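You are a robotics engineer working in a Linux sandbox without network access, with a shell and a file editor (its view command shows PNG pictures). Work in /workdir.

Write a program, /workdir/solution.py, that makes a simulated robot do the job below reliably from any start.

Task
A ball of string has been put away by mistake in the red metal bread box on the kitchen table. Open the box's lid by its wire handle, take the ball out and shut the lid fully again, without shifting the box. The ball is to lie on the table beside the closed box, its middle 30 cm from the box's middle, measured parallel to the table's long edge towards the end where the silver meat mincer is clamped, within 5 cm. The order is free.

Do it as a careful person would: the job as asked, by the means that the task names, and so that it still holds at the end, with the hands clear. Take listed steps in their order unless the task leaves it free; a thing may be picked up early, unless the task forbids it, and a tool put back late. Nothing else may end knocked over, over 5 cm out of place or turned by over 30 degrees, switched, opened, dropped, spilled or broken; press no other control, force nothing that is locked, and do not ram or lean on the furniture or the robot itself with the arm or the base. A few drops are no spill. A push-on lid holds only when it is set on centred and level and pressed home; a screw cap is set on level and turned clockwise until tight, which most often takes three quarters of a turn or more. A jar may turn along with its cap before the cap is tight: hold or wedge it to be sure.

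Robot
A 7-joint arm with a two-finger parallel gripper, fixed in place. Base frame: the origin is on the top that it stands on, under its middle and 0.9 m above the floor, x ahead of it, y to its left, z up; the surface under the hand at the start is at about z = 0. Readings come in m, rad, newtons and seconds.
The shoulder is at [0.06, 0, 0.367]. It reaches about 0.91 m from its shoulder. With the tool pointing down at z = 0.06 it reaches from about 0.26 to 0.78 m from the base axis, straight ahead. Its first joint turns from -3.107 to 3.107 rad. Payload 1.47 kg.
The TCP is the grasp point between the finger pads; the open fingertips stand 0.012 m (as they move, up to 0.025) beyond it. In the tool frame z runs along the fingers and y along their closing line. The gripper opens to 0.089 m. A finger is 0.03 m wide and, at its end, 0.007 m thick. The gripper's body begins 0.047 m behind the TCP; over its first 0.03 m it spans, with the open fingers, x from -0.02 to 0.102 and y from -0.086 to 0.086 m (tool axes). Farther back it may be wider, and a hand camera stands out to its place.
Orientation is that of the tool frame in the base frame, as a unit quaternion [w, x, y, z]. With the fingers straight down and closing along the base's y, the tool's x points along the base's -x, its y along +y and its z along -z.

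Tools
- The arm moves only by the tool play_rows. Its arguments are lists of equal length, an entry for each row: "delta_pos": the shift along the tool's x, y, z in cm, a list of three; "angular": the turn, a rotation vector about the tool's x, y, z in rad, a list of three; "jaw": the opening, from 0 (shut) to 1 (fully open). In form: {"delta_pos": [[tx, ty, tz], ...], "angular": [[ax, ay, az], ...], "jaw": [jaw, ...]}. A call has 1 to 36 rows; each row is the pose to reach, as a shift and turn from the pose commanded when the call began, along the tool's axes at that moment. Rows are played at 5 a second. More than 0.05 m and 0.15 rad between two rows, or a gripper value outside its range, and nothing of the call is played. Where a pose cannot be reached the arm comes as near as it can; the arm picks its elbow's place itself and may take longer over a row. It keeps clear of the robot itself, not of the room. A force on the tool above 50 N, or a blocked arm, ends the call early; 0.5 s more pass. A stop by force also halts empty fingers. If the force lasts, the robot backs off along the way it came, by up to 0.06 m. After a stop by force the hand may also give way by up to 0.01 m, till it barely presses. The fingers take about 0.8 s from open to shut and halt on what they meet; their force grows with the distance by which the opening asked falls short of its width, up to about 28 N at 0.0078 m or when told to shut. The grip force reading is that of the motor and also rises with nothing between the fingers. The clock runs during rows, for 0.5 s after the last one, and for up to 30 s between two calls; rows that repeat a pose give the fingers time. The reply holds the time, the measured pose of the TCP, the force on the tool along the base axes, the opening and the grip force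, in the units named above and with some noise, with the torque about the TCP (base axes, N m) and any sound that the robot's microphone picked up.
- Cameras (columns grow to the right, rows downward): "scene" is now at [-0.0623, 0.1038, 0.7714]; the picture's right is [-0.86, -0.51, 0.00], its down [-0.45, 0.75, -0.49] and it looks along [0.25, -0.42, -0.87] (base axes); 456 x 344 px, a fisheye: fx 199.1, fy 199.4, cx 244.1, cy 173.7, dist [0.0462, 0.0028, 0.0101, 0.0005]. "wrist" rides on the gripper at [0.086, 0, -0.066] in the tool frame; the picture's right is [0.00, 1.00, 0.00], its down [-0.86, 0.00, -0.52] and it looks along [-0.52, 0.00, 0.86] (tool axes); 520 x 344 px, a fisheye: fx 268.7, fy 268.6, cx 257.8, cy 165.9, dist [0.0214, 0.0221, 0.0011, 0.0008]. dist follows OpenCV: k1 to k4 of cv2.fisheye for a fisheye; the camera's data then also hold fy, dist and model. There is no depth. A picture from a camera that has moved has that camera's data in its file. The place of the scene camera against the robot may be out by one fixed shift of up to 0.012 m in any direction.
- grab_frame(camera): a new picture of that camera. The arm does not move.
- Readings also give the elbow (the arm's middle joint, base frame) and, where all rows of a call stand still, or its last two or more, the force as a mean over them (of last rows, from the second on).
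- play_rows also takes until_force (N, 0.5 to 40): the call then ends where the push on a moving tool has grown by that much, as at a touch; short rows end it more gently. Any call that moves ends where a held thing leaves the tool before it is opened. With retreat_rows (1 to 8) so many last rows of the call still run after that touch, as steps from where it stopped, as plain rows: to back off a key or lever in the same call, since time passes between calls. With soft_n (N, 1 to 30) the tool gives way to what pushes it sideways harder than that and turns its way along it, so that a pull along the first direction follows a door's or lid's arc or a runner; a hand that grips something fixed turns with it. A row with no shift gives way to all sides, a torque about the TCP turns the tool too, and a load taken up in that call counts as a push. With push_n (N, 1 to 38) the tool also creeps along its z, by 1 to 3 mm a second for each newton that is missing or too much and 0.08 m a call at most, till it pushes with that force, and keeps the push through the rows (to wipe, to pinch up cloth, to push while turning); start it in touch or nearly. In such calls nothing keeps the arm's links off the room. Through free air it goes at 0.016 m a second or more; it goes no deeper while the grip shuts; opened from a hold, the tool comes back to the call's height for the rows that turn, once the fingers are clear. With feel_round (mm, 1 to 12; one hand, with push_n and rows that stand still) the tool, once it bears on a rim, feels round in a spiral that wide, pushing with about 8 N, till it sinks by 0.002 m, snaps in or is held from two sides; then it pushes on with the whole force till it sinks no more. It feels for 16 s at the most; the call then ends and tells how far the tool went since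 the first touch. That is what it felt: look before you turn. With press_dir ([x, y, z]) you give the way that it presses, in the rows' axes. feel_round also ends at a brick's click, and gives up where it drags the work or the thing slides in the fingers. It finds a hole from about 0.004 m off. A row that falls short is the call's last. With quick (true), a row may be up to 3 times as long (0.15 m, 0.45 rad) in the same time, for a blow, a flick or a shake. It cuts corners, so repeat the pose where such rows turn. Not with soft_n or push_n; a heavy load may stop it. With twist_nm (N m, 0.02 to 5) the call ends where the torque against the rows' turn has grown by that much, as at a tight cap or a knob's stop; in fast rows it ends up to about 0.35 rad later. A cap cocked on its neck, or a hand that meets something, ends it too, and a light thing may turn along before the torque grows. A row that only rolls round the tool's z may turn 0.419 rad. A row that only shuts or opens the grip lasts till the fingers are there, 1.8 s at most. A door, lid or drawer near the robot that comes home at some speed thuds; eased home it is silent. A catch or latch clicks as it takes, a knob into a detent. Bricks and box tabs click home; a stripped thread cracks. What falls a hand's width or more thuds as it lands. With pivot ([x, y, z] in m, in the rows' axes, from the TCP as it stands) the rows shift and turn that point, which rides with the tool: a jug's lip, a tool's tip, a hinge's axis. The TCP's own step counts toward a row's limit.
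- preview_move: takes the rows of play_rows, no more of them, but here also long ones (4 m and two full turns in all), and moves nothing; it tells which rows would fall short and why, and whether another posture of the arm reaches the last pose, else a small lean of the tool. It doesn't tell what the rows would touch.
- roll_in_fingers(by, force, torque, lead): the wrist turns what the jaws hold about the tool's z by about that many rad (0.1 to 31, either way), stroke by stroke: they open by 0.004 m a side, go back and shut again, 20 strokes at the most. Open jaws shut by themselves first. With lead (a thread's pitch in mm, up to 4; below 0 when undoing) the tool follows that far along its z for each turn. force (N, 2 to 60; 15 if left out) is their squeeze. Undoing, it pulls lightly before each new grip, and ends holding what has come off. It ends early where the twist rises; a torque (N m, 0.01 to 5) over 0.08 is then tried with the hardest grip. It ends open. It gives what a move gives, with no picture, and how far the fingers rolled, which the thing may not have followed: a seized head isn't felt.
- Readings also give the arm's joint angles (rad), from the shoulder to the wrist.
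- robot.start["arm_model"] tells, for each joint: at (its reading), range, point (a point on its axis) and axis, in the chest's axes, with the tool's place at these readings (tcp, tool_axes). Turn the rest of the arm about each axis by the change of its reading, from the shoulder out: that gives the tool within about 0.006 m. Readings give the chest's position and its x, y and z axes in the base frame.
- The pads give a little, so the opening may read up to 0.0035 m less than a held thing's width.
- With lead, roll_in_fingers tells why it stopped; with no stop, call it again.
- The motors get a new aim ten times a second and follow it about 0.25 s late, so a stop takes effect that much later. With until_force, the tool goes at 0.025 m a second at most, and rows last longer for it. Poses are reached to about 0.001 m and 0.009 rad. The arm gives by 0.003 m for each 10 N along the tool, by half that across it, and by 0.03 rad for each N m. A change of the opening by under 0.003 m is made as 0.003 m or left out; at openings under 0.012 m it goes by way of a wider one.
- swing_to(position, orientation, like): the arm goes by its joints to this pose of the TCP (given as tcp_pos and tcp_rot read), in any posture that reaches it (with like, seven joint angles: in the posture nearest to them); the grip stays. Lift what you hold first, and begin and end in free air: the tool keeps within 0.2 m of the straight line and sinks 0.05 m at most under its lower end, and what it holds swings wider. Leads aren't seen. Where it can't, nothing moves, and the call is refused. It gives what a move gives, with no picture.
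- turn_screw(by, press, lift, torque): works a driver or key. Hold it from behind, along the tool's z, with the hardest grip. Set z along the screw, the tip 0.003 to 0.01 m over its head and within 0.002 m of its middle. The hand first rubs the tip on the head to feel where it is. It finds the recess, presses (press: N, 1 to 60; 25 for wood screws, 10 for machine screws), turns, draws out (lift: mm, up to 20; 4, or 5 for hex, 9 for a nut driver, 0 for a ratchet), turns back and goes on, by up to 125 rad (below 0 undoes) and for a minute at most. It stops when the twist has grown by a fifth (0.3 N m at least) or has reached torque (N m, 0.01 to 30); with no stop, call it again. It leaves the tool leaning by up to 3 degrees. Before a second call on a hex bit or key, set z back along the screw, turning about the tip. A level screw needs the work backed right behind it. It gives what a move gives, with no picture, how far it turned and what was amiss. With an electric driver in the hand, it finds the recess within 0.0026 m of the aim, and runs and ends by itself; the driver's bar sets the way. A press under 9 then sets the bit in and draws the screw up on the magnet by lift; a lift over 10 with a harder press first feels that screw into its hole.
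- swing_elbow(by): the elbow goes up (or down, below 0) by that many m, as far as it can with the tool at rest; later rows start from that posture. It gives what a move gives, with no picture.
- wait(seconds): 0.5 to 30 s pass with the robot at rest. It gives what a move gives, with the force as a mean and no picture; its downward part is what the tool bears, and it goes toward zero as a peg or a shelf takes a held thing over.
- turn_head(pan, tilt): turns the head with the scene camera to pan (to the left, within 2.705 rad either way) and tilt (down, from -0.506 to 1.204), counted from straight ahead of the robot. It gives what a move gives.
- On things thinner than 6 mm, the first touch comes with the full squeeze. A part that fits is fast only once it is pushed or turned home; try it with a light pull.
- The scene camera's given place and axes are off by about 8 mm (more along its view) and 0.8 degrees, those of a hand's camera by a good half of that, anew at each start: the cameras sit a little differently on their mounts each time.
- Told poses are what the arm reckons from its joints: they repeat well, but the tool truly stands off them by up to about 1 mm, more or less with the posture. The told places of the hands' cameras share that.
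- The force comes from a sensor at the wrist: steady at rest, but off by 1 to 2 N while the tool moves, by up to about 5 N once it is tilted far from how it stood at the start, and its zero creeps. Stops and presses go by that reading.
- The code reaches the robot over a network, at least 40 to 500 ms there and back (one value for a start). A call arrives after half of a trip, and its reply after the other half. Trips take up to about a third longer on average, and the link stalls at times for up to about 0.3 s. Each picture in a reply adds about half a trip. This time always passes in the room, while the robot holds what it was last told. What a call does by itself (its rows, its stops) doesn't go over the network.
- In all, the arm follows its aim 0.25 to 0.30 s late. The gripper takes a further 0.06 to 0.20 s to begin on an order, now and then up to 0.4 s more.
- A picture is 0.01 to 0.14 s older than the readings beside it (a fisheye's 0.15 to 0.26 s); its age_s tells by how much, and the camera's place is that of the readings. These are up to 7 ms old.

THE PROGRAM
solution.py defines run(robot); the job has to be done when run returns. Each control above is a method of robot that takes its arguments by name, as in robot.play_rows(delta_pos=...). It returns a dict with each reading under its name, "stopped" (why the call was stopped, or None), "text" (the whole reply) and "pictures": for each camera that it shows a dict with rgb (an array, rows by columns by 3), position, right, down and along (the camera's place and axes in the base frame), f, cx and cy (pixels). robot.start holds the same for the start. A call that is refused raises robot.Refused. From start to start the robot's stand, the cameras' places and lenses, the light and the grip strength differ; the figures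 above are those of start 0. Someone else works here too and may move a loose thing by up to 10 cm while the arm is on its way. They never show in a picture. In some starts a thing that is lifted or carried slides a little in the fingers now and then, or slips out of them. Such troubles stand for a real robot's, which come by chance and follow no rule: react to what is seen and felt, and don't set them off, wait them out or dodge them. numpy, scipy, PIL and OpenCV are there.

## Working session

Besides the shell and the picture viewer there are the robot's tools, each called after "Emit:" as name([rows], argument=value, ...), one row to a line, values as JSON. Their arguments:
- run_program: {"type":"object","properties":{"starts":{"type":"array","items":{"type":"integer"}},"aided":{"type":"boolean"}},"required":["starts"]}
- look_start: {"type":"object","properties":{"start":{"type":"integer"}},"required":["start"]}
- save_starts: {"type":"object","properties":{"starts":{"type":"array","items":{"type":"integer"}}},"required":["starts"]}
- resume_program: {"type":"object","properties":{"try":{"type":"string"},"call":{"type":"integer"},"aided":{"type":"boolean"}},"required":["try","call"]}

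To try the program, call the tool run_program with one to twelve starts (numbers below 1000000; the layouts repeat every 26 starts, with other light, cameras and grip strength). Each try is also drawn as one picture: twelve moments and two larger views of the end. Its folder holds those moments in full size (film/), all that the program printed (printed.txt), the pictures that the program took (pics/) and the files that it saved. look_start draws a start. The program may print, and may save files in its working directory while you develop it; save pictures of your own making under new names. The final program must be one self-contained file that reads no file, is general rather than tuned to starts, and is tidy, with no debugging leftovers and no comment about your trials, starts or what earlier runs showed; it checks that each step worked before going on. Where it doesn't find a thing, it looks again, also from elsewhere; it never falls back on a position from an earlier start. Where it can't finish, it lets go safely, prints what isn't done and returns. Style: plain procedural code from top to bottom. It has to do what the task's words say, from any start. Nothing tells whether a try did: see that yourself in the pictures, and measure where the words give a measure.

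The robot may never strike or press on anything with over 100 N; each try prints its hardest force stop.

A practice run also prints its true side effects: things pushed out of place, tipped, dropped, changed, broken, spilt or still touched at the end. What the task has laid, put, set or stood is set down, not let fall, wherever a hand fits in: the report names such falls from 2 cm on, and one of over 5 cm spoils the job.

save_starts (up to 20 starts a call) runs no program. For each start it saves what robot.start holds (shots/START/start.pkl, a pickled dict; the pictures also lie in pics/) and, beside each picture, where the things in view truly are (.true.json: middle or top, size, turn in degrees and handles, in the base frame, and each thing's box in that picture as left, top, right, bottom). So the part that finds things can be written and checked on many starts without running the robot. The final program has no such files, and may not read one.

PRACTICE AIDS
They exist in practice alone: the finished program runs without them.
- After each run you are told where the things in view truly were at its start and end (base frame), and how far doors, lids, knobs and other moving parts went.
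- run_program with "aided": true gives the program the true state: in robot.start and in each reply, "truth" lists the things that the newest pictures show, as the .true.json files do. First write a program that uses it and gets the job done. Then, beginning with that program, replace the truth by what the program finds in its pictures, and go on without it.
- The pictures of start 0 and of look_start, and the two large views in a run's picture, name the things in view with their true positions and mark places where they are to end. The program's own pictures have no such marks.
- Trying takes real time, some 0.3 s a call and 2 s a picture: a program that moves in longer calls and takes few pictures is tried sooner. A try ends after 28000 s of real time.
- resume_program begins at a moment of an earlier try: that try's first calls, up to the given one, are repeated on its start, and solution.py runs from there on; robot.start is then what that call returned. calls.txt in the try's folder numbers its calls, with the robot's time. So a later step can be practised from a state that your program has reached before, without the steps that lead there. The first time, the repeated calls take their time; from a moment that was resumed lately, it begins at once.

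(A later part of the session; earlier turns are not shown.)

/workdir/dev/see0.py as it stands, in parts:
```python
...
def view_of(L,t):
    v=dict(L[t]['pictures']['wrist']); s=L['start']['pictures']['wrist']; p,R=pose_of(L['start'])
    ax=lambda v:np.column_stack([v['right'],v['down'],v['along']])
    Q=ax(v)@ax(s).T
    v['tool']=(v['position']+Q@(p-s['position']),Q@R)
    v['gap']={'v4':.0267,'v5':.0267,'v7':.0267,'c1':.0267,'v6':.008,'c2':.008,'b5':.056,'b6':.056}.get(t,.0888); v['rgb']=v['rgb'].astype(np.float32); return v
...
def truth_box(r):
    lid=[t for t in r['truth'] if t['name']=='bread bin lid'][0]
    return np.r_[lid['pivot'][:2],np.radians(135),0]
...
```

```bash
cd /workdir; cat > dev/sol.py <<'EOF'
"""Take the ball of string out of the bread box, lay it on the table and shut the box.

The box's own axes start on the table under the middle of the lid's hinge: u runs to
the box's front, v along the hinge, z up. Lengths are in m; lid and hand angles are in degrees.
"""
import cv2
import numpy as np
from scipy.ndimage import map_coordinates
from scipy.spatial import cKDTree
from scipy.spatial.transform import Rotation

UP = np.array([0.0, 0.0, 1.0])

# The shape of the box and of the ball.
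FLOOR_Z = 0.010             # height of the box's floor and of the hinge
LID_RADIUS = 0.1694
HALF_WIDTH = 0.178
SILL = (0.1692, 0.006)      # u, z of the floor's front edge
SEAM = (-0.002, 0.1803)     # u, z of the gap between lid and top
REAR = (-0.085, 0.183)      # u, z of the top's rear edge
MIDDLE_U = 0.044
WIRE_ARM = 0.2056           # from the hinge to the handle's bar
WIRE_RISE = 12.1            # the bar's angle above level when the lid is shut
WIRE_WIDTH = 0.008
LID_OPEN = 75.0             # a little short of the lid's stop
BALL_RADIUS = 0.029
BALL_HALF_HEIGHT = 0.026

GOAL_DISTANCE = 0.30
GOAL_SLACK = 0.02
WIRE_JAW = 0.3              # opening with which the fingers pass the wire
WIRE_BACK = 0.012           # the wire is held this far beyond the TCP
BALL_BACK = 0.009           # and the ball's middle this far
CARRY_LIFT = 0.008


# ---------------------------------------------------------------- moving

def measured_pose(reply):
    w, x, y, z = reply["tcp_rot"]
    return np.array(reply["tcp_pos"], float), Rotation.from_quat([x, y, z, w]).as_matrix()


def move(job, poses, jaw=None, step=0.03, rest=0, **options):
    """Go through the poses in straight lines. True if the last one was reached."""
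    if jaw is not None:
        job["jaw"] = float(jaw)
    rows = []
    p0, r0 = job["pose"]
    for p, r in poses:
        turn = Rotation.from_matrix(r0.T @ r).as_rotvec()
        count = int(np.ceil(max(1, np.linalg.norm(p - p0) / step, np.linalg.norm(turn) / 0.12)))
        for share in np.arange(1, count + 1) / count:
            rows.append((p0 + share * (p - p0), r0 @ Rotation.from_rotvec(share * turn).as_matrix()))
        p0, r0 = p, r
    rows += [rows[-1]] * rest
    for first in range(0, len(rows), 36):
        part = rows[first:first + 36]
        p0, r0 = job["pose"]
        reply = job["robot"].play_rows(
            delta_pos=[(100 * r0.T @ (p - p0)).tolist() for p, _ in part],
            angular=[Rotation.from_matrix(r0.T @ r).as_rotvec().tolist() for _, r in part],
            jaw=[job["jaw"]] * len(part), **options)
        job["reply"], job["pose"] = reply, part[-1]
        p, r = measured_pose(reply)
        short = (np.linalg.norm(p - part[-1][0]) > 0.006
                 or Rotation.from_matrix(r.T @ part[-1][1]).magnitude() > 0.05)
        if reply["stopped"] or short or "out of reach" in reply["text"]:
            job["pose"] = p, r
            return False
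    return True


def set_jaw(job, jaw):
    """Open or shut the fingers where they are and return their opening."""
    move(job, [job["pose"]], jaw)
    return job["reply"]["gripper_width"]


def back_off(job, distance):
    p, r = job["pose"]
    return move(job, [(p - distance * r[:, 2], r)], step=0.02, rest=3)


def lean_elbow(job):
    """Put the elbow on the side where the wrist stays bent while the hand points at the box."""
    p, r = job["pose"]
    like = np.array(job["reply"]["joint angles"], float)
    twist = -np.sign(np.cross(p, r[:, 2])[2])
    like[0] += like[2] - twist
    like[2] = twist
    x, y, z, w = Rotation.from_matrix(r).as_quat()
    try:
        job["reply"] = job["robot"].swing_to(
            position=p.tolist(), orientation=[w, x, y, z], like=like.tolist())
    except job["robot"].Refused:
        return
    if job["reply"]["stopped"]:
        job["pose"] = measured_pose(job["reply"])


def about(axis, degrees):
    return Rotation.from_euler(axis, degrees, degrees=True).as_matrix()


def box_axes(box):
    return about("z", np.degrees(box[2]))


def to_base(box, points):
    return np.asarray(points, float) @ box_axes(box).T + [box[0], box[1], box[3]]


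def to_box(box, points):
    return (np.asarray(points, float) - [box[0], box[1], box[3]]) @ box_axes(box)


def hand_axes(box, pitch, roll=0, yaw=0):
    """The hand pointing at the box's front and down by pitch.

    With roll 0 the camera trails below the hand; with roll 90 it is beside it, towards +v.
    """
    straight_down = np.diag([1.0, -1.0, -1.0])
    return box_axes(box) @ about("z", yaw) @ about("y", 90 - pitch) @ straight_down @ about("z", -roll)


def go_to(job, u, v, z, pitch, roll=0, jaw=1):
    pose = to_base(job["box"], [u, v, z]), hand_axes(job["box"], pitch, roll)
    return move(job, [pose], jaw, rest=3)


# ---------------------------------------------------------------- cameras

def as_view(job, picture):
    return dict(picture, rgb=picture["rgb"].astype(np.float32),
                tool=measured_pose(job["reply"]), gap=job["reply"]["gripper_width"])


def look(job, camera="wrist"):
    return as_view(job, job["robot"].grab_frame(camera=camera)["pictures"][camera])


def camera_pose(view, mount):
    """The camera's place and axes, corrected by its mount's shift and turn."""
    axes = np.column_stack([view["right"], view["down"], view["along"]])
    return view["position"] + axes @ mount[:3], axes @ Rotation.from_rotvec(mount[3:]).as_matrix()


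def lens(view, angle):
    """Distance from the picture's middle, in focal lengths, of a ray at this angle."""
    if view.get("model") != "fisheye":
        return np.tan(np.minimum(angle, 1.5))
    return angle * (1 + sum(k * angle ** (2 * i + 2) for i, k in enumerate(view["dist"])))


def project(view, mount, points):
    eye, axes = camera_pose(view, mount)
    q = (points - eye) @ axes
    across = np.hypot(q[..., 0], q[..., 1]) + 1e-12
    scale = lens(view, np.arctan2(across, q[..., 2])) / across
    return np.stack([view["cx"] + view["f"] * scale * q[..., 0],
                     view["cy"] + view.get("fy", view["f"]) * scale * q[..., 1]], -1)


def rays(view, mount, columns, rows):
    x, y = (columns - view["cx"]) / view["f"], (rows - view["cy"]) / view.get("fy", view["f"])
    across = np.hypot(x, y) + 1e-12
    angles = np.linspace(0, 1.5, 300)
    angle = np.interp(across, lens(view, angles), angles)
    q = np.stack([np.sin(angle) * x / across, np.sin(angle) * y / across, np.cos(angle)], -1)
    return q @ camera_pose(view, mount)[1].T


def sample(image, pixels):
    return map_coordinates(image, [pixels[..., 1], pixels[..., 0]], order=1, mode="nearest")


def in_sight(view, mount, points, margin=6):
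    """Which points are inside the picture and not behind the hand."""
    pixels = project(view, mount, points)
    size = np.array(view["rgb"].shape[1::-1])
    seen = np.all((pixels > margin) & (pixels < size - 1 - margin), -1)
    p, r = view["tool"]
    eye = (view["position"] - p) @ r
    if np.linalg.norm(eye) < 0.15:
        ray = (points - p) @ r - eye
        for face in (0.018, -0.018):
            share = (face - eye[0]) / np.minimum(ray[..., 0], -1e-9)
            y, z = eye[1] + share * ray[..., 1], eye[2] + share * ray[..., 2]
            finger = (z < 0.033 - 0.14 * view["gap"]) & (np.abs(y) > view["gap"] / 2 - 0.005)
            seen &= ~((share < 1) & (finger | (z < -0.03)))
    return seen


def level_grid(middle, reach, cell):
    steps = np.arange(-reach, reach + cell / 2, cell)
    x, y = np.meshgrid(steps, steps)
    return np.stack([x, y, 0 * x], -1) + middle


def red_mask(view):
    r, g, b = cv2.split(cv2.GaussianBlur(view["rgb"], (0, 0), 1))
    return ((r > 40) & (r > 2.1 * g) & (r > 1.8 * b) & (g - b < 0.2 * (r - b))).astype(np.float32)


# ---------------------------------------------------------------- seeing the box

def red_spot(views):
    """The middle of the largest red patch within reach, or None."""
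    grid = level_grid([0, 0, 0.1], 1.0, 0.01)
    votes = np.zeros(grid.shape[:2], np.float32)
    for view in views:
        red = sample(red_mask(view), project(view, np.zeros(6), grid))
        votes += in_sight(view, np.zeros(6), grid, 1) * (1.1 * red - 0.1)
    radius = np.hypot(grid[..., 0], grid[..., 1])
    votes = cv2.GaussianBlur(votes, (0, 0), 7) * ((radius > 0.35) & (radius < 0.9))
    best = np.unravel_index(np.argmax(votes), votes.shape)
    return grid[best] if votes[best] > 0.1 else None


def rough_box(view, mount):
    """The box's pose from the outline of its red patch, or None. Its front faces the robot."""
    spot = red_spot([view])
    if spot is None:
        return None
    cell = 0.005
    grid = level_grid(spot, 0.4, cell)
    red = (sample(red_mask(view), project(view, mount, grid)) > 0.5) & in_sight(view, mount, grid, 1)
    red = cv2.morphologyEx(red.astype(np.uint8), cv2.MORPH_CLOSE, np.ones((5, 5), np.uint8))
    outlines = cv2.findContours(red, cv2.RETR_EXTERNAL, cv2.CHAIN_APPROX_SIMPLE)[0]
    if not outlines:
        return None
    middle, size, turn = cv2.minAreaRect(max(outlines, key=cv2.contourArea))
    middle = grid[0, 0, :2] + cell * np.array(middle)
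    yaw = np.radians(turn if size[0] < size[1] else turn + 90)
    if middle @ [np.cos(yaw), np.sin(yaw)] > 0:
        yaw += np.pi
    return np.r_[middle - 0.02 * np.array([np.cos(yaw), np.sin(yaw)]), yaw, 0.0]


def box_edges(eye, opened):
    """Points on the edges of the box's red faces: (points, along, inward, kind) for each edge."""
    span = np.linspace(-0.16, 0.16, 33)

    def bar(u, z, v=span):
        return np.column_stack([u + 0 * v, v, z + 0 * v])

    if opened:
        u = np.linspace(0.03, 0.16, 20)
        return [(bar(*SILL), [0, 1, 0], [-1, 0, 0], "outline")] + [
            (bar(u, FLOOR_Z, side * HALF_WIDTH + 0 * u), [1, 0, 0], [0, -side, 0], "wall")
            for side in (-1, 1)]
    high = eye[2] > 0.25
    arc = np.radians(np.arange(12, 85 if high else 70, 3))
    edges = [(bar(LID_RADIUS * np.cos(arc), FLOOR_Z + LID_RADIUS * np.sin(arc), side * HALF_WIDTH + 0 * arc),
              bar(-np.sin(arc), np.cos(arc), 0 * arc), [0, -side, 0], "wall") for side in (-1, 1)]
    u, z = eye[0], eye[2] - FLOOR_Z
    graze = np.arctan2(z, u) - np.arccos(min(1, LID_RADIUS / np.hypot(u, z)))
    front = (LID_RADIUS * np.cos(graze), FLOOR_Z + LID_RADIUS * np.sin(graze)) if graze > 0 else SILL
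    clear_of_legs = span[np.abs(np.abs(span) - 0.06) > 0.012]
    edges.append((bar(*front, clear_of_legs), [0, 1, 0], [-1, 0, 0], "outline"))
    if high:
        edges += [(bar(*SEAM), [0, 1, 0], [1, 0, 0], "seam"), (bar(*REAR), [0, 1, 0], [1, 0, 0], "outline")]
    return edges


def match_edges(view, box, mount, opened, reach):
    """Search across each edge of the model, by reach pixels either way, for that edge in the picture."""
    def pixels(points):
        return project(view, mount, to_base(box, points))

    offsets = np.arange(-reach - 3, reach + 3.1, 0.5)
    found, expected = [], 0
    for points, along, inward, kind in box_edges(to_box(box, view["position"]), opened):
        at = pixels(points)
        tangent = pixels(points + 0.001 * np.asarray(along)) - at
        tangent /= np.linalg.norm(tangent, axis=1, keepdims=True)
        normal = tangent[:, ::-1] * [1, -1]
        normal *= np.sign(np.sum(normal * (at - pixels(points + 0.001 * np.asarray(inward))), 1))[:, None]
        strips = (at[:, None, None] + offsets[:, None, None] * normal[:, None, None]
                  + np.arange(-2, 3)[:, None] * tangent[:, None, None])
        red, green = (sample(view["rgb"][..., c], strips).mean(2) for c in (0, 1))
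        tone = red - green if kind == "outline" else red
        if kind == "seam":
            score = tone[:, :-12] + tone[:, 12:] - 2 * tone[:, 6:-6]
        else:
            score = tone[:, 3:-9] + tone[:, 4:-8] - tone[:, 8:-4] - tone[:, 9:-3]
        score *= red[:, :-12] > 1.25 * green[:, :-12]
        peak = 1 + np.argmax(score[:, 1:-1], 1)
        before, top, after = (score[np.arange(len(peak)), peak + k] for k in (-1, 0, 1))
        shift = offsets[6 + peak] + 0.5 * np.clip(
            (before - after) / (2 * np.minimum(before + after - 2 * top, -1e-6)), -1, 1)
        seen = in_sight(view, mount, to_base(box, points))
        expected += seen.sum()
        found.append(np.hstack([points, at + shift[:, None] * normal, normal])[seen & (top > 20)])
    return np.vstack(found), expected


def fit_box(job, views, box, opened=False, reaches=(14, 10, 6, 3, 3)):
    """Fit the box's pose and the camera's mount to the views.

    Returns both, and the share of edge points that agree in the worst view.
    """
    def misses(state, view, found):
        at = project(view, state[4:], to_base(state[:4], found[:, :3]))
        return np.sum((at - found[:, 3:5]) * found[:, 5:7], 1)

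    state = np.r_[box, job["mount"]]
    prior = np.r_[box[:3], 0.0, job["mount_prior"]]
    firmness = 1 / np.r_[1, 1, 1, 0.001, job["mount_doubt"]] ** 2
    for reach in reaches:
        matches = [(view, *match_edges(view, state[:4], state[4:], opened, reach)) for view in views]
        for _ in range(4):
            miss, *nudged = [np.concatenate([misses(state + nudge, view, found) for view, found, _ in matches])
                             for nudge in np.vstack([np.zeros(10), 1e-5 * np.eye(10)])]
            slope = (np.array(nudged) - miss) / 1e-5
            weighted = slope / (1 + (4 * miss / reach) ** 2) / (reach / 3) ** 2
            state = state - np.linalg.solve(weighted @ slope.T + np.diag(firmness),
                                            weighted @ miss + firmness * (state - prior))
    share = min(np.sum(np.abs(misses(state, view, found)) < 1.8) / max(expected, 20)
                for view, found, expected in matches)
    return state[:4], state[4:], share


def locate_box(job, view, opened=False):
    """Find the box in one view, from its last pose or else from scratch. True if it was found."""
    guesses = [] if job["box"] is None else [job["box"]]
    rough = rough_box(view, job["mount"])
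    if rough is not None:
        guesses += [np.r_[to_base(rough, [u, 0, 0])[:2], rough[2:]] for u in (0, -0.03, 0.03)]
    for guess in guesses:
        box, mount, share = fit_box(job, [view], guess, opened, (25, 18, 12, 6, 3, 3))
        if share > 0.7:
            job["box"], job["mount"] = box, mount
            return True
    return False


def wire_place(angle):
    rise = np.radians(WIRE_RISE + angle)
    return np.stack([WIRE_ARM * np.cos(rise), 0 * rise, FLOOR_Z + WIRE_ARM * np.sin(rise)], -1)


def lid_angle(job, view, low, high):
    """The lid's angle from where the bright bar of its handle crosses the red, or None."""
    angles = np.arange(max(low, -3), min(high, 81), 0.2)
    bar = wire_place(angles)[:, None] + np.linspace(-0.04, 0.04, 17)[:, None] * [0, 1, 0]
    eye = to_box(job["box"], camera_pose(view, job["mount"])[0])
    across = np.cross(bar - eye, [0, 1, 0])
    across /= np.linalg.norm(across, axis=-1, keepdims=True)
    r, g, _ = cv2.split(view["rgb"])
    redness = (r - g) / (r + g + 20)

    def band(*offsets):
        points = to_base(job["box"], [bar + offset * across for offset in offsets])
        return sample(redness, project(view, job["mount"], points)).mean((0, 2))

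    score = (band(-0.0065, -0.005) + band(0.005, 0.0065)) / 2 - band(-0.003, -0.0015, 0, 0.0015, 0.003)
    score *= in_sight(view, job["mount"], to_base(job["box"], bar)).mean(1) > 0.7
    return angles[np.argmax(score)] if score.max() > 0.2 else None


# ---------------------------------------------------------------- seeing the table and the ball

def table_direction(job, view):
    """The direction of the table's long edge, towards the mincer's end, or None.

    The box stands at the end without the mincer and faces the rest of the table.
    """
    box, mount, cell = job["box"], job["mount"], 0.005
    grid = level_grid([0.15, 0, 0], 0.65, cell)
    points = to_base(box, grid)
    pixels = project(view, mount, points)
    r, g, b = cv2.split(view["rgb"])
    warmth = cv2.GaussianBlur(sample(np.clip((r - g) / (r + g + b + 20), -0.03, 0.12), pixels), (0, 0), 1.5)
    behind_box = sample(cv2.dilate(red_mask(view), np.ones((31, 31), np.uint8)), pixels) > 0
    usable = in_sight(view, mount, points) & ~behind_box
    u, v = grid[usable][:, :2].T
    slope_v, slope_u = (slope[usable] for slope in np.gradient(warmth))
    best_score, best_turn = 0, 0
    for turn in np.radians(np.arange(-45, 45, 0.25)):
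        offset = v * np.cos(turn) - u * np.sin(turn)
        fall = -np.sign(offset) * (slope_v * np.cos(turn) - slope_u * np.sin(turn))
        lines = np.bincount(((offset + 1.2) / cell).astype(int), fall)
        score = cell * np.convolve(lines, np.ones(3)).max()
        if score > best_score:
            best_score, best_turn = score, turn
    if best_score < 0.015:
        return None
    return box_axes(box) @ [np.cos(best_turn), np.sin(best_turn), 0]


def in_box(job, point):
    u, v, _ = to_box(job["box"], point)
    return REAR[0] < u < SILL[0] and abs(v) < HALF_WIDTH


def see_ball(job, view):
    """The middle of the round tan patch of the ball's size, in the box or on the table, or None."""
    r, g, b = cv2.split(cv2.GaussianBlur(view["rgb"], (0, 0), 1.5))
    tan = (g - b - 0.15 * np.abs(r - g)) / (r + g + b + 20) * (r > g)
    eye = camera_pose(view, job["mount"])[0]
    best_flaw, best = 1.0, None
    for level in np.arange(0.02, 0.19, 0.01):
        mask = cv2.morphologyEx((tan > level).astype(np.uint8), cv2.MORPH_OPEN, np.ones((5, 5), np.uint8))
        _, labels, stats, _ = cv2.connectedComponentsWithStats(mask)
        for label in np.flatnonzero((stats[:, 4] > 200) & (stats[:, 4] < 30000)):
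            rows, columns = np.nonzero(labels == label)
            bundle = rays(view, job["mount"], columns, rows)
            ray = bundle.mean(0)
            if ray[2] > -0.2:
                continue
            ray /= np.linalg.norm(ray)
            for ground in (FLOOR_Z, 0.0):
                distance = (job["box"][3] + ground + BALL_HALF_HEIGHT - eye[2]) / ray[2]
                if in_box(job, eye + distance * ray):
                    break
            narrow, wide = 2 * np.sqrt(np.linalg.eigvalsh(np.cov(bundle.T))[1:].clip(1e-12))
            radius = np.sqrt(narrow * wide)
            stray = np.mean(np.linalg.norm(bundle - ray, axis=1) > 1.1 * radius)
            flaw = np.linalg.norm([np.log(radius * distance / BALL_RADIUS) / 0.2,
                                   np.log(wide / narrow) / 0.3, stray / 0.06])
            u, v, _ = to_box(job["box"], eye + distance * ray)
            if flaw < best_flaw and REAR[0] < u < 0.6 and abs(v) < 0.3:
                best_flaw, best = flaw, eye + distance * ray
    return best


# ---------------------------------------------------------------- finding the box

def search_red_spot(job, views):
    """Look for the box in these views, then with the hand, and the head if any, turned to other sides."""
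    spot = red_spot(views)
    p, r = job["pose"]
    for roll, pan in ((0, 0.0), (60, -1.2), (120, 1.2), (180, -2.4), (240, 2.4)):
        if spot is not None:
            break
        move(job, [(p, r @ about("z", -roll))], rest=3)
        if "head pan, tilt" in job["reply"]:
            job["robot"].turn_head(pan=pan, tilt=0.9)
        spot = red_spot([look(job), look(job, "scene")])
    return spot


def look_down_on(job, spot, aside):
    """Look at a spot from above, with the hand turned off the radial, where its last joint would run out."""
    heading = np.arctan2(-spot[1], -spot[0]) + 0.5 + aside
    axes = hand_axes([0, 0, heading], 90)
    move(job, [(np.r_[spot[:2], 0.43] + 0.2 * axes[:, 0], axes)], 1, rest=3)
    return look(job)


def find_box(job, views, opened=False):
    """Find the box from above, beginning with these views. True if it was found."""
    for aside in (0.0, 0.3, -0.2, 0.6):
        spot = search_red_spot(job, views)
        if spot is None:
            return False
        views = [look_down_on(job, spot, aside)]
        if locate_box(job, views[0], opened):
            job["views"] = views
            return True
    return False


def add_view(job, view, reaches=(14, 10, 6, 3, 3)):
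    """Refine the shut box's pose with one more view. False if the views disagree."""
    box, mount, share = fit_box(job, job["views"] + [view], job["box"], False, reaches)
    if share < 0.6:
        return False
    job["box"], job["mount"] = box, mount
    job["views"].append(view)
    return True


def survey(job, views):
    """Measure the shut box, the camera's mount and the table's edge from several sides."""
    for _ in range(3):
        if not find_box(job, views):
            return False
        for stand in ((0.17, 0.0, 0.28, 85, 0), (0.22, 0.0, 0.38, 80, 45), (0.20, 0.06, 0.33, 70, 90)):
            go_to(job, *stand)
            views = [look(job)]
            if not add_view(job, views[0]):
                break
        else:
            return True
    return False


def find_goal(job):
    """Where the ball's middle is to lie, or None."""
    stands = [(0.25, -0.10, 0.40, 90), (0.30, -0.18, 0.36, 90)]
    views = list(job["views"])
    while job["towards_mincer"] is None and (views or stands):
        if not views:
            go_to(job, *stands.pop(0))
            views.append(look(job))
        job["towards_mincer"] = table_direction(job, views.pop(0))
    if job["towards_mincer"] is None:
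        return None
    return to_base(job["box"], [MIDDLE_U, 0, BALL_HALF_HEIGHT]) + GOAL_DISTANCE * job["towards_mincer"]


def look_inside(job):
    """Look into the open box from the front and follow it if it has moved. None if it is lost."""
    go_to(job, 0.18, 0.0, 0.26, 75)
    view = look(job)
    if fit_box(job, [view], job["box"], True, (3,))[2] > 0.7:
        before = job["box"]
        if locate_box(job, view, True) and np.linalg.norm((job["box"] - before)[:2]) < 0.003:
            job["box"] = before
        return view
    if not locate_box(job, view, True):
        go_to(job, 0.25, 0.0, 0.42, 90)
        if not find_box(job, [look(job)], True):
            return None
    go_to(job, 0.18, 0.0, 0.26, 75)
    return look(job)


# ---------------------------------------------------------------- the lid

def wire_pose(job, angle, back=WIRE_BACK):
    axes = hand_axes(job["box"], 45 + angle / 3, 90)
    return to_base(job["box"], wire_place(angle)) - back * axes[:, 2], axes


def held_angle(job):
    """The lid's angle from where the hand holds the wire."""
    p, r = measured_pose(job["reply"])
    u, _, z = to_box(job["box"], p + WIRE_BACK * r[:, 2])
    return np.degrees(np.arctan2(z - FLOOR_Z, u)) - WIRE_RISE


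def holds_wire(job):
    return abs(job["reply"]["gripper_width"] - WIRE_WIDTH) < 0.004


def face_wire(job):
    """Bring the fingers in front of the handle and look at it."""
    go_to(job, 0.20, 0.06, 0.33, 70, 90)
    lean_elbow(job)
    move(job, [wire_pose(job, job["lid"], 0.07)], WIRE_JAW, rest=3)
    return look(job)


def take_wire(job):
    if not move(job, [wire_pose(job, job["lid"])], WIRE_JAW, step=0.01, until_force=5):
        return False
    set_jaw(job, 0)
    return holds_wire(job)


def leave_wire(job):
    set_jaw(job, WIRE_JAW)
    back_off(job, 0.06)


def turn_lid(job, target):
    """Lead the handle along its arc, a stretch at a time. True if it got there."""
    while abs(target - job["lid"]) > 0.01:
        end = job["lid"] + np.clip(target - job["lid"], -19, 19)
        angles = np.linspace(job["lid"], end, 2 + int(abs(end - job["lid"]) / 2))[1:]
        arrived = move(job, [wire_pose(job, angle) for angle in angles], rest=2)
        job["lid"] = end if arrived else held_angle(job)
        if not arrived or not holds_wire(job) or np.linalg.norm(job["reply"]["force"]) > 25:
            return False
    return True


def press_lid_home(job):
    """Ease the lid down until it meets the floor. True if that was at the shut angle."""
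    for force in (8, 14, 22):
        angles = np.arange(job["lid"] - 0.3, -2.5, -0.3)
        move(job, [wire_pose(job, angle) for angle in angles], until_force=force)
        job["lid"] = max(held_angle(job), 0.0)
        if job["lid"] < 0.8 or not holds_wire(job):
            break
    return job["lid"] < 0.8 and holds_wire(job)


def aim_at_wire(job):
    """Face the handle of a lid that is not shut, wherever the lid has come to rest."""
    for _ in range(3):
        angle = lid_angle(job, face_wire(job), job["lid"] - 10, job["lid"] + 10)
        if angle is not None:
            job["lid"] = angle
            return move(job, [wire_pose(job, angle, 0.05)])
        go_to(job, 0.30, 0.0, 0.28, 70)
        angle = lid_angle(job, look(job), -3, 81)
        if angle is None:
            return False
        job["lid"] = angle
    return False


def open_lid(job):
    for _ in range(4):
        if job["lid"] > 1:
            aimed = aim_at_wire(job)
        else:
            aimed = add_view(job, face_wire(job), (5, 3, 3))
        if aimed:
            job["mount_prior"], job["mount_doubt"] = job["mount"], np.full(6, 1e-5)
            opened = take_wire(job) and turn_lid(job, LID_OPEN)
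            leave_wire(job)
            if opened:
                return True
        if job["lid"] <= 1:
            go_to(job, 0.25, 0.0, 0.40, 90)
            if not survey(job, [look(job)]):
                return False
    return False


def shut_lid(job):
    for _ in range(4):
        if job["lid"] > 45:
            look_inside(job)
        if not aim_at_wire(job):
            continue
        shut = take_wire(job) and turn_lid(job, min(job["lid"], 3.0)) and press_lid_home(job)
        leave_wire(job)
        angle = lid_angle(job, look(job), job["lid"] - 10, job["lid"] + 10)
        if angle is not None:
            job["lid"] = angle
        if shut and job["lid"] < 1:
            return True
    return False


# ---------------------------------------------------------------- the ball

def block(*ranges):
    """Points 5 mm apart that fill a block."""
    steps = [np.linspace(low, high, 1 + int(np.ceil((high - low) / 0.005))) for low, high in ranges]
    return np.stack(np.meshgrid(*steps), -1).reshape(-1, 3)


def box_cloud(lid):
    """Points on the box's walls, top, lid and handle, in its own axes."""
    width = (-HALF_WIDTH, HALF_WIDTH)
    walls = np.vstack([block((REAR[0], 0.18), (v, v), (0, 0.185)) for v in width])
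    walls = walls[(walls[:, 0] < 0) | (np.hypot(walls[:, 0], walls[:, 2] - FLOOR_Z) < 0.177)]
    rim = block((LID_RADIUS, LID_RADIUS), width, (0, 0))
    shell = [rim @ about("y", -angle).T + FLOOR_Z * UP for angle in np.arange(lid, 120, 1.7)]
    return np.vstack([walls, *shell, wire_place(lid) + block((0, 0), (-0.065, 0.065), (0, 0)),
                      block((REAR[0], SEAM[0]), width, (SEAM[1], SEAM[1])),
                      block((REAR[0], REAR[0]), width, (0, REAR[1]))])


def hand_cloud():
    """Points in the open fingers, their links, the camera and the wrist, in the tool's axes."""
    wrist = block((-0.045, 0.045), (-0.045, 0.045), (-0.22, -0.08))
    wrist = wrist[np.abs(np.hypot(wrist[:, 0], wrist[:, 1]) - 0.038) < 0.003]
    return np.vstack([block((-0.015, 0.015), (y, y), (-0.047, 0.02)) for y in (-0.053, 0.053)]
                     + [block((-0.02, 0.02), (y, y), (-0.077, -0.047)) for y in (-0.086, 0.086)]
                     + [block((0.102, 0.102), (-0.025, 0.025), (-0.09, -0.047)), wrist])


def choose_grasp(job, ball):
    """The hand's pitch and yaw with which it comes at the ball clear of the box, or None."""
    box, hand = job["box"], hand_cloud()
    obstacles = cKDTree(box_cloud(job["lid"]))
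    ground = FLOOR_Z if in_box(job, ball) else 0.0
    best_room, best = 0.005, None
    for yaw in (0, -15, 15, -30, 30, -45, 45):
        for pitch in (63, 70, 58, 80, 54):
            axes = hand_axes(box, pitch, 0, yaw)
            points = to_box(box, ball + (hand - BALL_BACK * UP) @ axes.T)
            way = box_axes(box).T @ axes[:, 2]
            swept = np.vstack([points - back * way for back in (0, 0.03, 0.06, 0.09, 0.12)])
            room = min(obstacles.query(swept, distance_upper_bound=0.012)[0].min(), 0.012)
            if room > best_room and points[:, 2].min() > ground + 0.004:
                best_room, best = room, (pitch, yaw)
        if best_room >= 0.012:
            break
    return best


def search_ball(job, inside_first):
    """Look for the ball in the box and on the table, from several places."""
    stands = [(0.33, 0.0, 0.28, 90), (0.40, -0.08, 0.40, 90), (0.25, -0.12, 0.38, 90)]
    if job["lid"] > 45:
        stands.insert(0 if inside_first else 1, "inside")
        stands.append((0.24, -0.05, 0.18, 60))
    for stand in stands:
        if stand == "inside":
            view = look_inside(job)
        else:
            go_to(job, *stand)
            view = look(job)
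        ball = None if view is None else see_ball(job, view)
        if ball is not None:
            return ball
    return None


def holds_ball(job):
    return 0.04 < job["reply"]["gripper_width"] < 0.07


def take_ball(job, ball):
    """Close in on the ball, looking again on the way, and grip it. Returns the hand's pitch, or None."""
    for back in (0.16, 0.07):
        grasp = choose_grasp(job, ball)
        if grasp is None:
            return None
        axes = hand_axes(job["box"], grasp[0], 0, grasp[1])
        if not move(job, [(ball - back * axes[:, 2], axes)], 1, step=0.02, rest=3):
            return None
        before, ball = ball, see_ball(job, look(job))
        if ball is None or (back < 0.1 and np.linalg.norm(ball - before) > 0.015):
            back_off(job, 0.16 - back)
            return None
    above = ball - 0.06 * axes[:, 2], axes
    if move(job, [above, (ball - BALL_BACK * axes[:, 2], axes)], step=0.01, until_force=5):
        set_jaw(job, 0)
        if holds_ball(job):
            return grasp[0]
        set_jaw(job, 1)
    back_off(job, 0.14)
    return None


def carry_ball(job, pitch, goal):
    """Carry the ball low over the floor and the table to the goal and set it down. True if it got there."""
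    p, r = job["pose"]
    u, v, _ = to_box(job["box"], p)
    axes = hand_axes(job["box"], pitch)
    end = goal - BALL_BACK * axes[:, 2]
    way = []
    if u < SILL[0] + 0.05:
        way = [(to_base(job["box"], [SILL[0] + 0.05, v / 2, 0]) + (p[2] + CARRY_LIFT) * UP, r)]
    carried = (move(job, [(p + CARRY_LIFT * UP, r)], step=0.003) and holds_ball(job)
               and move(job, way + [(end + CARRY_LIFT * UP, axes)], step=0.012) and holds_ball(job))
    if holds_ball(job):
        p, r = job["pose"]
        move(job, [(np.r_[p[:2], end[2] - 0.012], r)], step=0.002, until_force=3)
    set_jaw(job, 1)
    p, r = job["pose"]
    if to_box(job["box"], p)[0] < SILL[0]:
        back_off(job, 0.14)
    else:
        move(job, [(p + 0.12 * UP, r)], step=0.02)
    return carried


def lay_ball(job, inside_first):
    """Bring the ball to its goal, again if it slips or is moved. True once it is seen lying there."""
    for attempt in range(9):
        ball = search_ball(job, inside_first)
        goal = find_goal(job)
        if ball is None or goal is None:
            return False
        off = np.linalg.norm((ball - goal)[:2])
        if off < GOAL_SLACK or attempt == 8:
            return off < 2 * GOAL_SLACK
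        pitch = take_ball(job, ball)
        inside_first = in_box(job, ball)
        if pitch is not None and carry_ball(job, pitch, goal):
            inside_first = False


# ---------------------------------------------------------------- the job

def do_job(job):
    """Do the steps in turn and return what is left undone."""
    views = [as_view(job, picture) for picture in job["robot"].start["pictures"].values()]
    p, r = job["pose"]
    move(job, [(np.array([0.93 * p[0], 0.93 * p[1], max(p[2], 0.43)]), r)], 1)
    if not survey(job, views):
        return ["the bread box was not found; the ball is still in it"]
    if find_goal(job) is None:
        return ["the table's long edge was not found; the ball is still in the box"]

    undone = []
    opened = open_lid(job)
    if not opened:
        undone.append("the lid could not be opened; the ball is still in the box")
    laid = opened and lay_ball(job, True)
    if job["lid"] > 1 and not shut_lid(job):
        undone.append("the lid is not fully shut")
    if opened and not (laid and lay_ball(job, False)):
        undone.append("the ball does not lie at its place")
    go_to(job, 0.33, 0.0, 0.28, 90)
    return undone


def run(robot):
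    job = {"robot": robot, "reply": robot.start, "pose": measured_pose(robot.start), "jaw": 1.0,
           "box": None, "lid": 0.0, "views": [], "towards_mincer": None,
           "mount": np.zeros(6), "mount_prior": np.zeros(6),
           "mount_doubt": np.array([0.005, 0.005, 0.008, 0.008, 0.008, 0.008])}
    try:
        undone = do_job(job)
    except robot.Refused as refusal:
        undone = [f"the job was broken off, as the robot refused a call: {refusal}"]
        job["pose"] = measured_pose(job["reply"])
        set_jaw(job, min(1.0, job["reply"]["gripper_width"] / 0.089 + 0.2))
        back_off(job, 0.08)
    for item in undone:
        print("Not done:", item)
    if not undone:
        print("Done: the ball lies at its place and the lid is shut.")
EOF
cat > dev/t2.py <<'EOF'
import pickle,glob,json,sys,numpy as np,time
import sol
from see0 import view_of,truth_box
np.set_printoptions(precision=1,suppress=True,linewidth=200)
def newjob(r): return {"reply":r,"box":None,"lid":0.,"views":[],"mount":np.zeros(6),"mount_prior":np.zeros(6),"mount_doubt":np.array([0.005,0.005,0.008,0.008,0.008,0.008])}
o=[]
for i in range(26):
    s=pickle.load(open(f'/workdir/shots/{i}/start.pkl','rb'));job=newjob(s)
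    lid=[t for c in('scene','wrist') for t in json.load(open(f'/workdir/shots/{i}/pics/000_{c}.true.json'))['things'] if t['name']=='bread bin lid'][0]
    c=np.array(lid['pivot'][:2])+.044*np.array([-.707,.707])
    V=[sol.as_view(job,p) for p in s['pictures'].values()]
    e=[sol.red_spot(v) for v in (V,V[:1],V[1:])]
    o.append('%d:'%i+'/'.join('-' if x is None else '%d'%(100*np.linalg.norm(x[:2]-c)) for x in e))
print(' '.join(o))
for rn in sorted(glob.glob('/workdir/runs/006_*')):
    L=dict(pickle.load(open(rn+'/log.pkl','rb')));tb=truth_box(L['start']);job=newjob(L['start'])
    v=view_of(L,'v0');t=time.time()
    rb=sol.rough_box(v,np.zeros(6));w=lambda d:np.r_[d[:2],(d[2]+np.pi)%(2*np.pi)-np.pi]*1e3
    ok=sol.locate_box(job,v);job['views']=[v]
    oks=[sol.add_view(job,view_of(L,t),(5,3,3) if t=='v4' else (14,10,6,3,3)) for t in('v2','v1','v3','v4')]
    print(rn[-10:],'rough',w(rb-tb),ok,all(oks),w(job['box']-tb),'%.1fs'%(time.time()-t))
    job["mount_prior"], job["mount_doubt"] = job["mount"], np.full(6, 1e-5)
    d=[sol.table_direction(job,view_of(L,t)) for t in('v0','v1','v2','v3','e1')]
    print('   table',[None if x is None else round(float(np.degrees(np.arctan2(x[1],x[0]))),1) for x in d],end=' ')
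    print('lid',{t:(lambda a:None if a is None else round(float(a),1))(sol.lid_angle(job,view_of(L,t),-3,81)) for t in('v1','v2','v4','v7','b1','b8','c1','e1')})
    out={}
    for t in('v0','v1','v3','b1','b2','b3','b7','b8','e1'):
        b=sol.see_ball(job,view_of(L,t));tr=[x for x in L[t]['truth'] if x['name']=='string ball']
        out[t]=None if b is None else (np.round((b-tr[0]['centre'])[:2]*1e3).astype(int).tolist() if tr else 'FALSE')
    print('   ball',out)
    j=dict(job,box=None);ok=sol.locate_box(j,view_of(L,'b1'),True);print('   open',ok,ok and w(j['box']-tb))
EOF
cd dev; python3 t2.py
```

```text
0:7/16/7 1:10/13/10 2:6/6/5 3:4/3/9 4:11/18/16 5:7/6/6 6:11/21/8 7:11/14/14 8:8/7/12 9:7/2/9 10:5/7/9 11:2/2/4 12:7/3/13 13:9/20/12 14:5/7/7 15:2/11/3 16:17/7/20 17:10/6/13 18:8/2/13 19:2/2/2 20:9/14/13 21:6/11/8 22:8/9/9 23:6/2/8 24:12/18/15 25:5/19/7
006_start1 rough [ -7.8 -24.7 -19.6] True True [ 1.2 -1.9 11. ] 0.5s
   table [136.1, 136.6, None, None, 136.4] lid {'v1': None, 'v2': None, 'v4': 0.0, 'v7': 76.0, 'b1': None, 'b8': None, 'c1': 76.4, 'e1': None}
   ball {'v0': None, 'v1': None, 'v3': None, 'b1': [-2, 2], 'b2': [-3, 3], 'b3': [-4, 2], 'b7': [-3, 1], 'b8': None, 'e1': [-2, -1]}
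   open False False
006_start2 rough [ -8.6 -33.4   0. ] True True [1.1 0.1 8.8] 0.5s
   table [135.5, 135.5, 136.8, None, 136.3] lid {'v1': None, 'v2': None, 'v4': -0.2, 'v7': 76.0, 'b1': None, 'b8': None, 'c1': 76.2, 'e1': None}
   ball {'v0': None, 'v1': None, 'v3': None, 'b1': [2, -2], 'b2': [1, -3], 'b3': [3, -3], 'b7': [-4, -2], 'b8': None, 'e1': [-1, -4]}
   open False False
006_start3 rough [ -4.9 -35.1 -28. ] True True [ -1.5  -1.2 -12.5] 0.5s
   table [134.3, 134.3, 135.5, None, 133.5] lid {'v1': None, 'v2': None, 'v4': -0.2, 'v7': 75.6, 'b1': None, 'b8': None, 'c1': 75.8, 'e1': None}
   ball {'v0': None, 'v1': None, 'v3': None, 'b1': [-1, 0], 'b2': [3, 0], 'b3': [3, -4], 'b7': [1, 0], 'b8': None, 'e1': [0, 3]}
   open False False
006_start4 rough [ -2.  -46.6  14.5] True True [ 1.  -1.   3.9] 0.5s
   table [135.2, 135.2, 136.5, None, 135.5] lid {'v1': None, 'v2': None, 'v4': -0.2, 'v7': 75.8, 'b1': None, 'b8': None, 'c1': 75.8, 'e1': None}
   ball {'v0': None, 'v1': None, 'v3': None, 'b1': [5, -3], 'b2': [6, -4], 'b3': [3, -3], 'b7': [0, -1], 'b8': None, 'e1': [1, -2]}
   open False False
006_start5 rough [  0.1 -29.6   0. ] True True [-0.7 -1.9  0.3] 0.5s
   table [135.0, 135.0, 136.0, None, 133.8] lid {'v1': None, 'v2': None, 'v4': 0.0, 'v7': 76.4, 'b1': None, 'b8': None, 'c1': 76.6, 'e1': None}
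   ball {'v0': None, 'v1': None, 'v3': None, 'b1': [-1, -3], 'b2': [1, -5], 'b3': [3, -6], 'b7': [-2, -3], 'b8': None, 'e1': [-1, -4]}
   open False False
006_start6 rough [-12.4 -39.6   0. ] True True [-1.2  0.6  1. ] 0.5s
   table [135.1, 135.1, 135.1, None, 134.3] lid {'v1': None, 'v2': None, 'v4': 0.0, 'v7': 76.2, 'b1': None, 'b8': None, 'c1': 76.2, 'e1': None}
   ball {'v0': None, 'v1': None, 'v3': None, 'b1': [0, -1], 'b2': [4, -3], 'b3': [5, -5], 'b7': [1, -1], 'b8': None, 'e1': [0, -2]}
   open False False
006_start7 rough [  7.9 -35.9   0. ] True True [-0.2 -0.8  3.3] 0.5s
   table [135.2, 135.7, 135.2, None, 135.2] lid {'v1': None, 'v2': None, 'v4': 0.0, 'v7': 76.2, 'b1': None, 'b8': None, 'c1': 75.8, 'e1': None}
   ball {'v0': None, 'v1': None, 'v3': None, 'b1': [1, 0], 'b2': [-1, 0], 'b3': [-1, 1], 'b7': [-1, -1], 'b8': None, 'e1': [0, -2]}
   open False False
006_start9 rough [ -4.9 -32.1   0. ] True True [-0.   0.4  3.2] 0.5s
   table [135.2, 135.2, 136.7, None, 133.9] lid {'v1': None, 'v2': None, 'v4': 0.0, 'v7': 76.0, 'b1': None, 'b8': None, 'c1': 76.2, 'e1': None}
   ball {'v0': None, 'v1': None, 'v3': None, 'b1': [3, -1], 'b2': [3, -2], 'b3': [3, -4], 'b7': [0, -2], 'b8': None, 'e1': [0, -2]}
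   open False False
```

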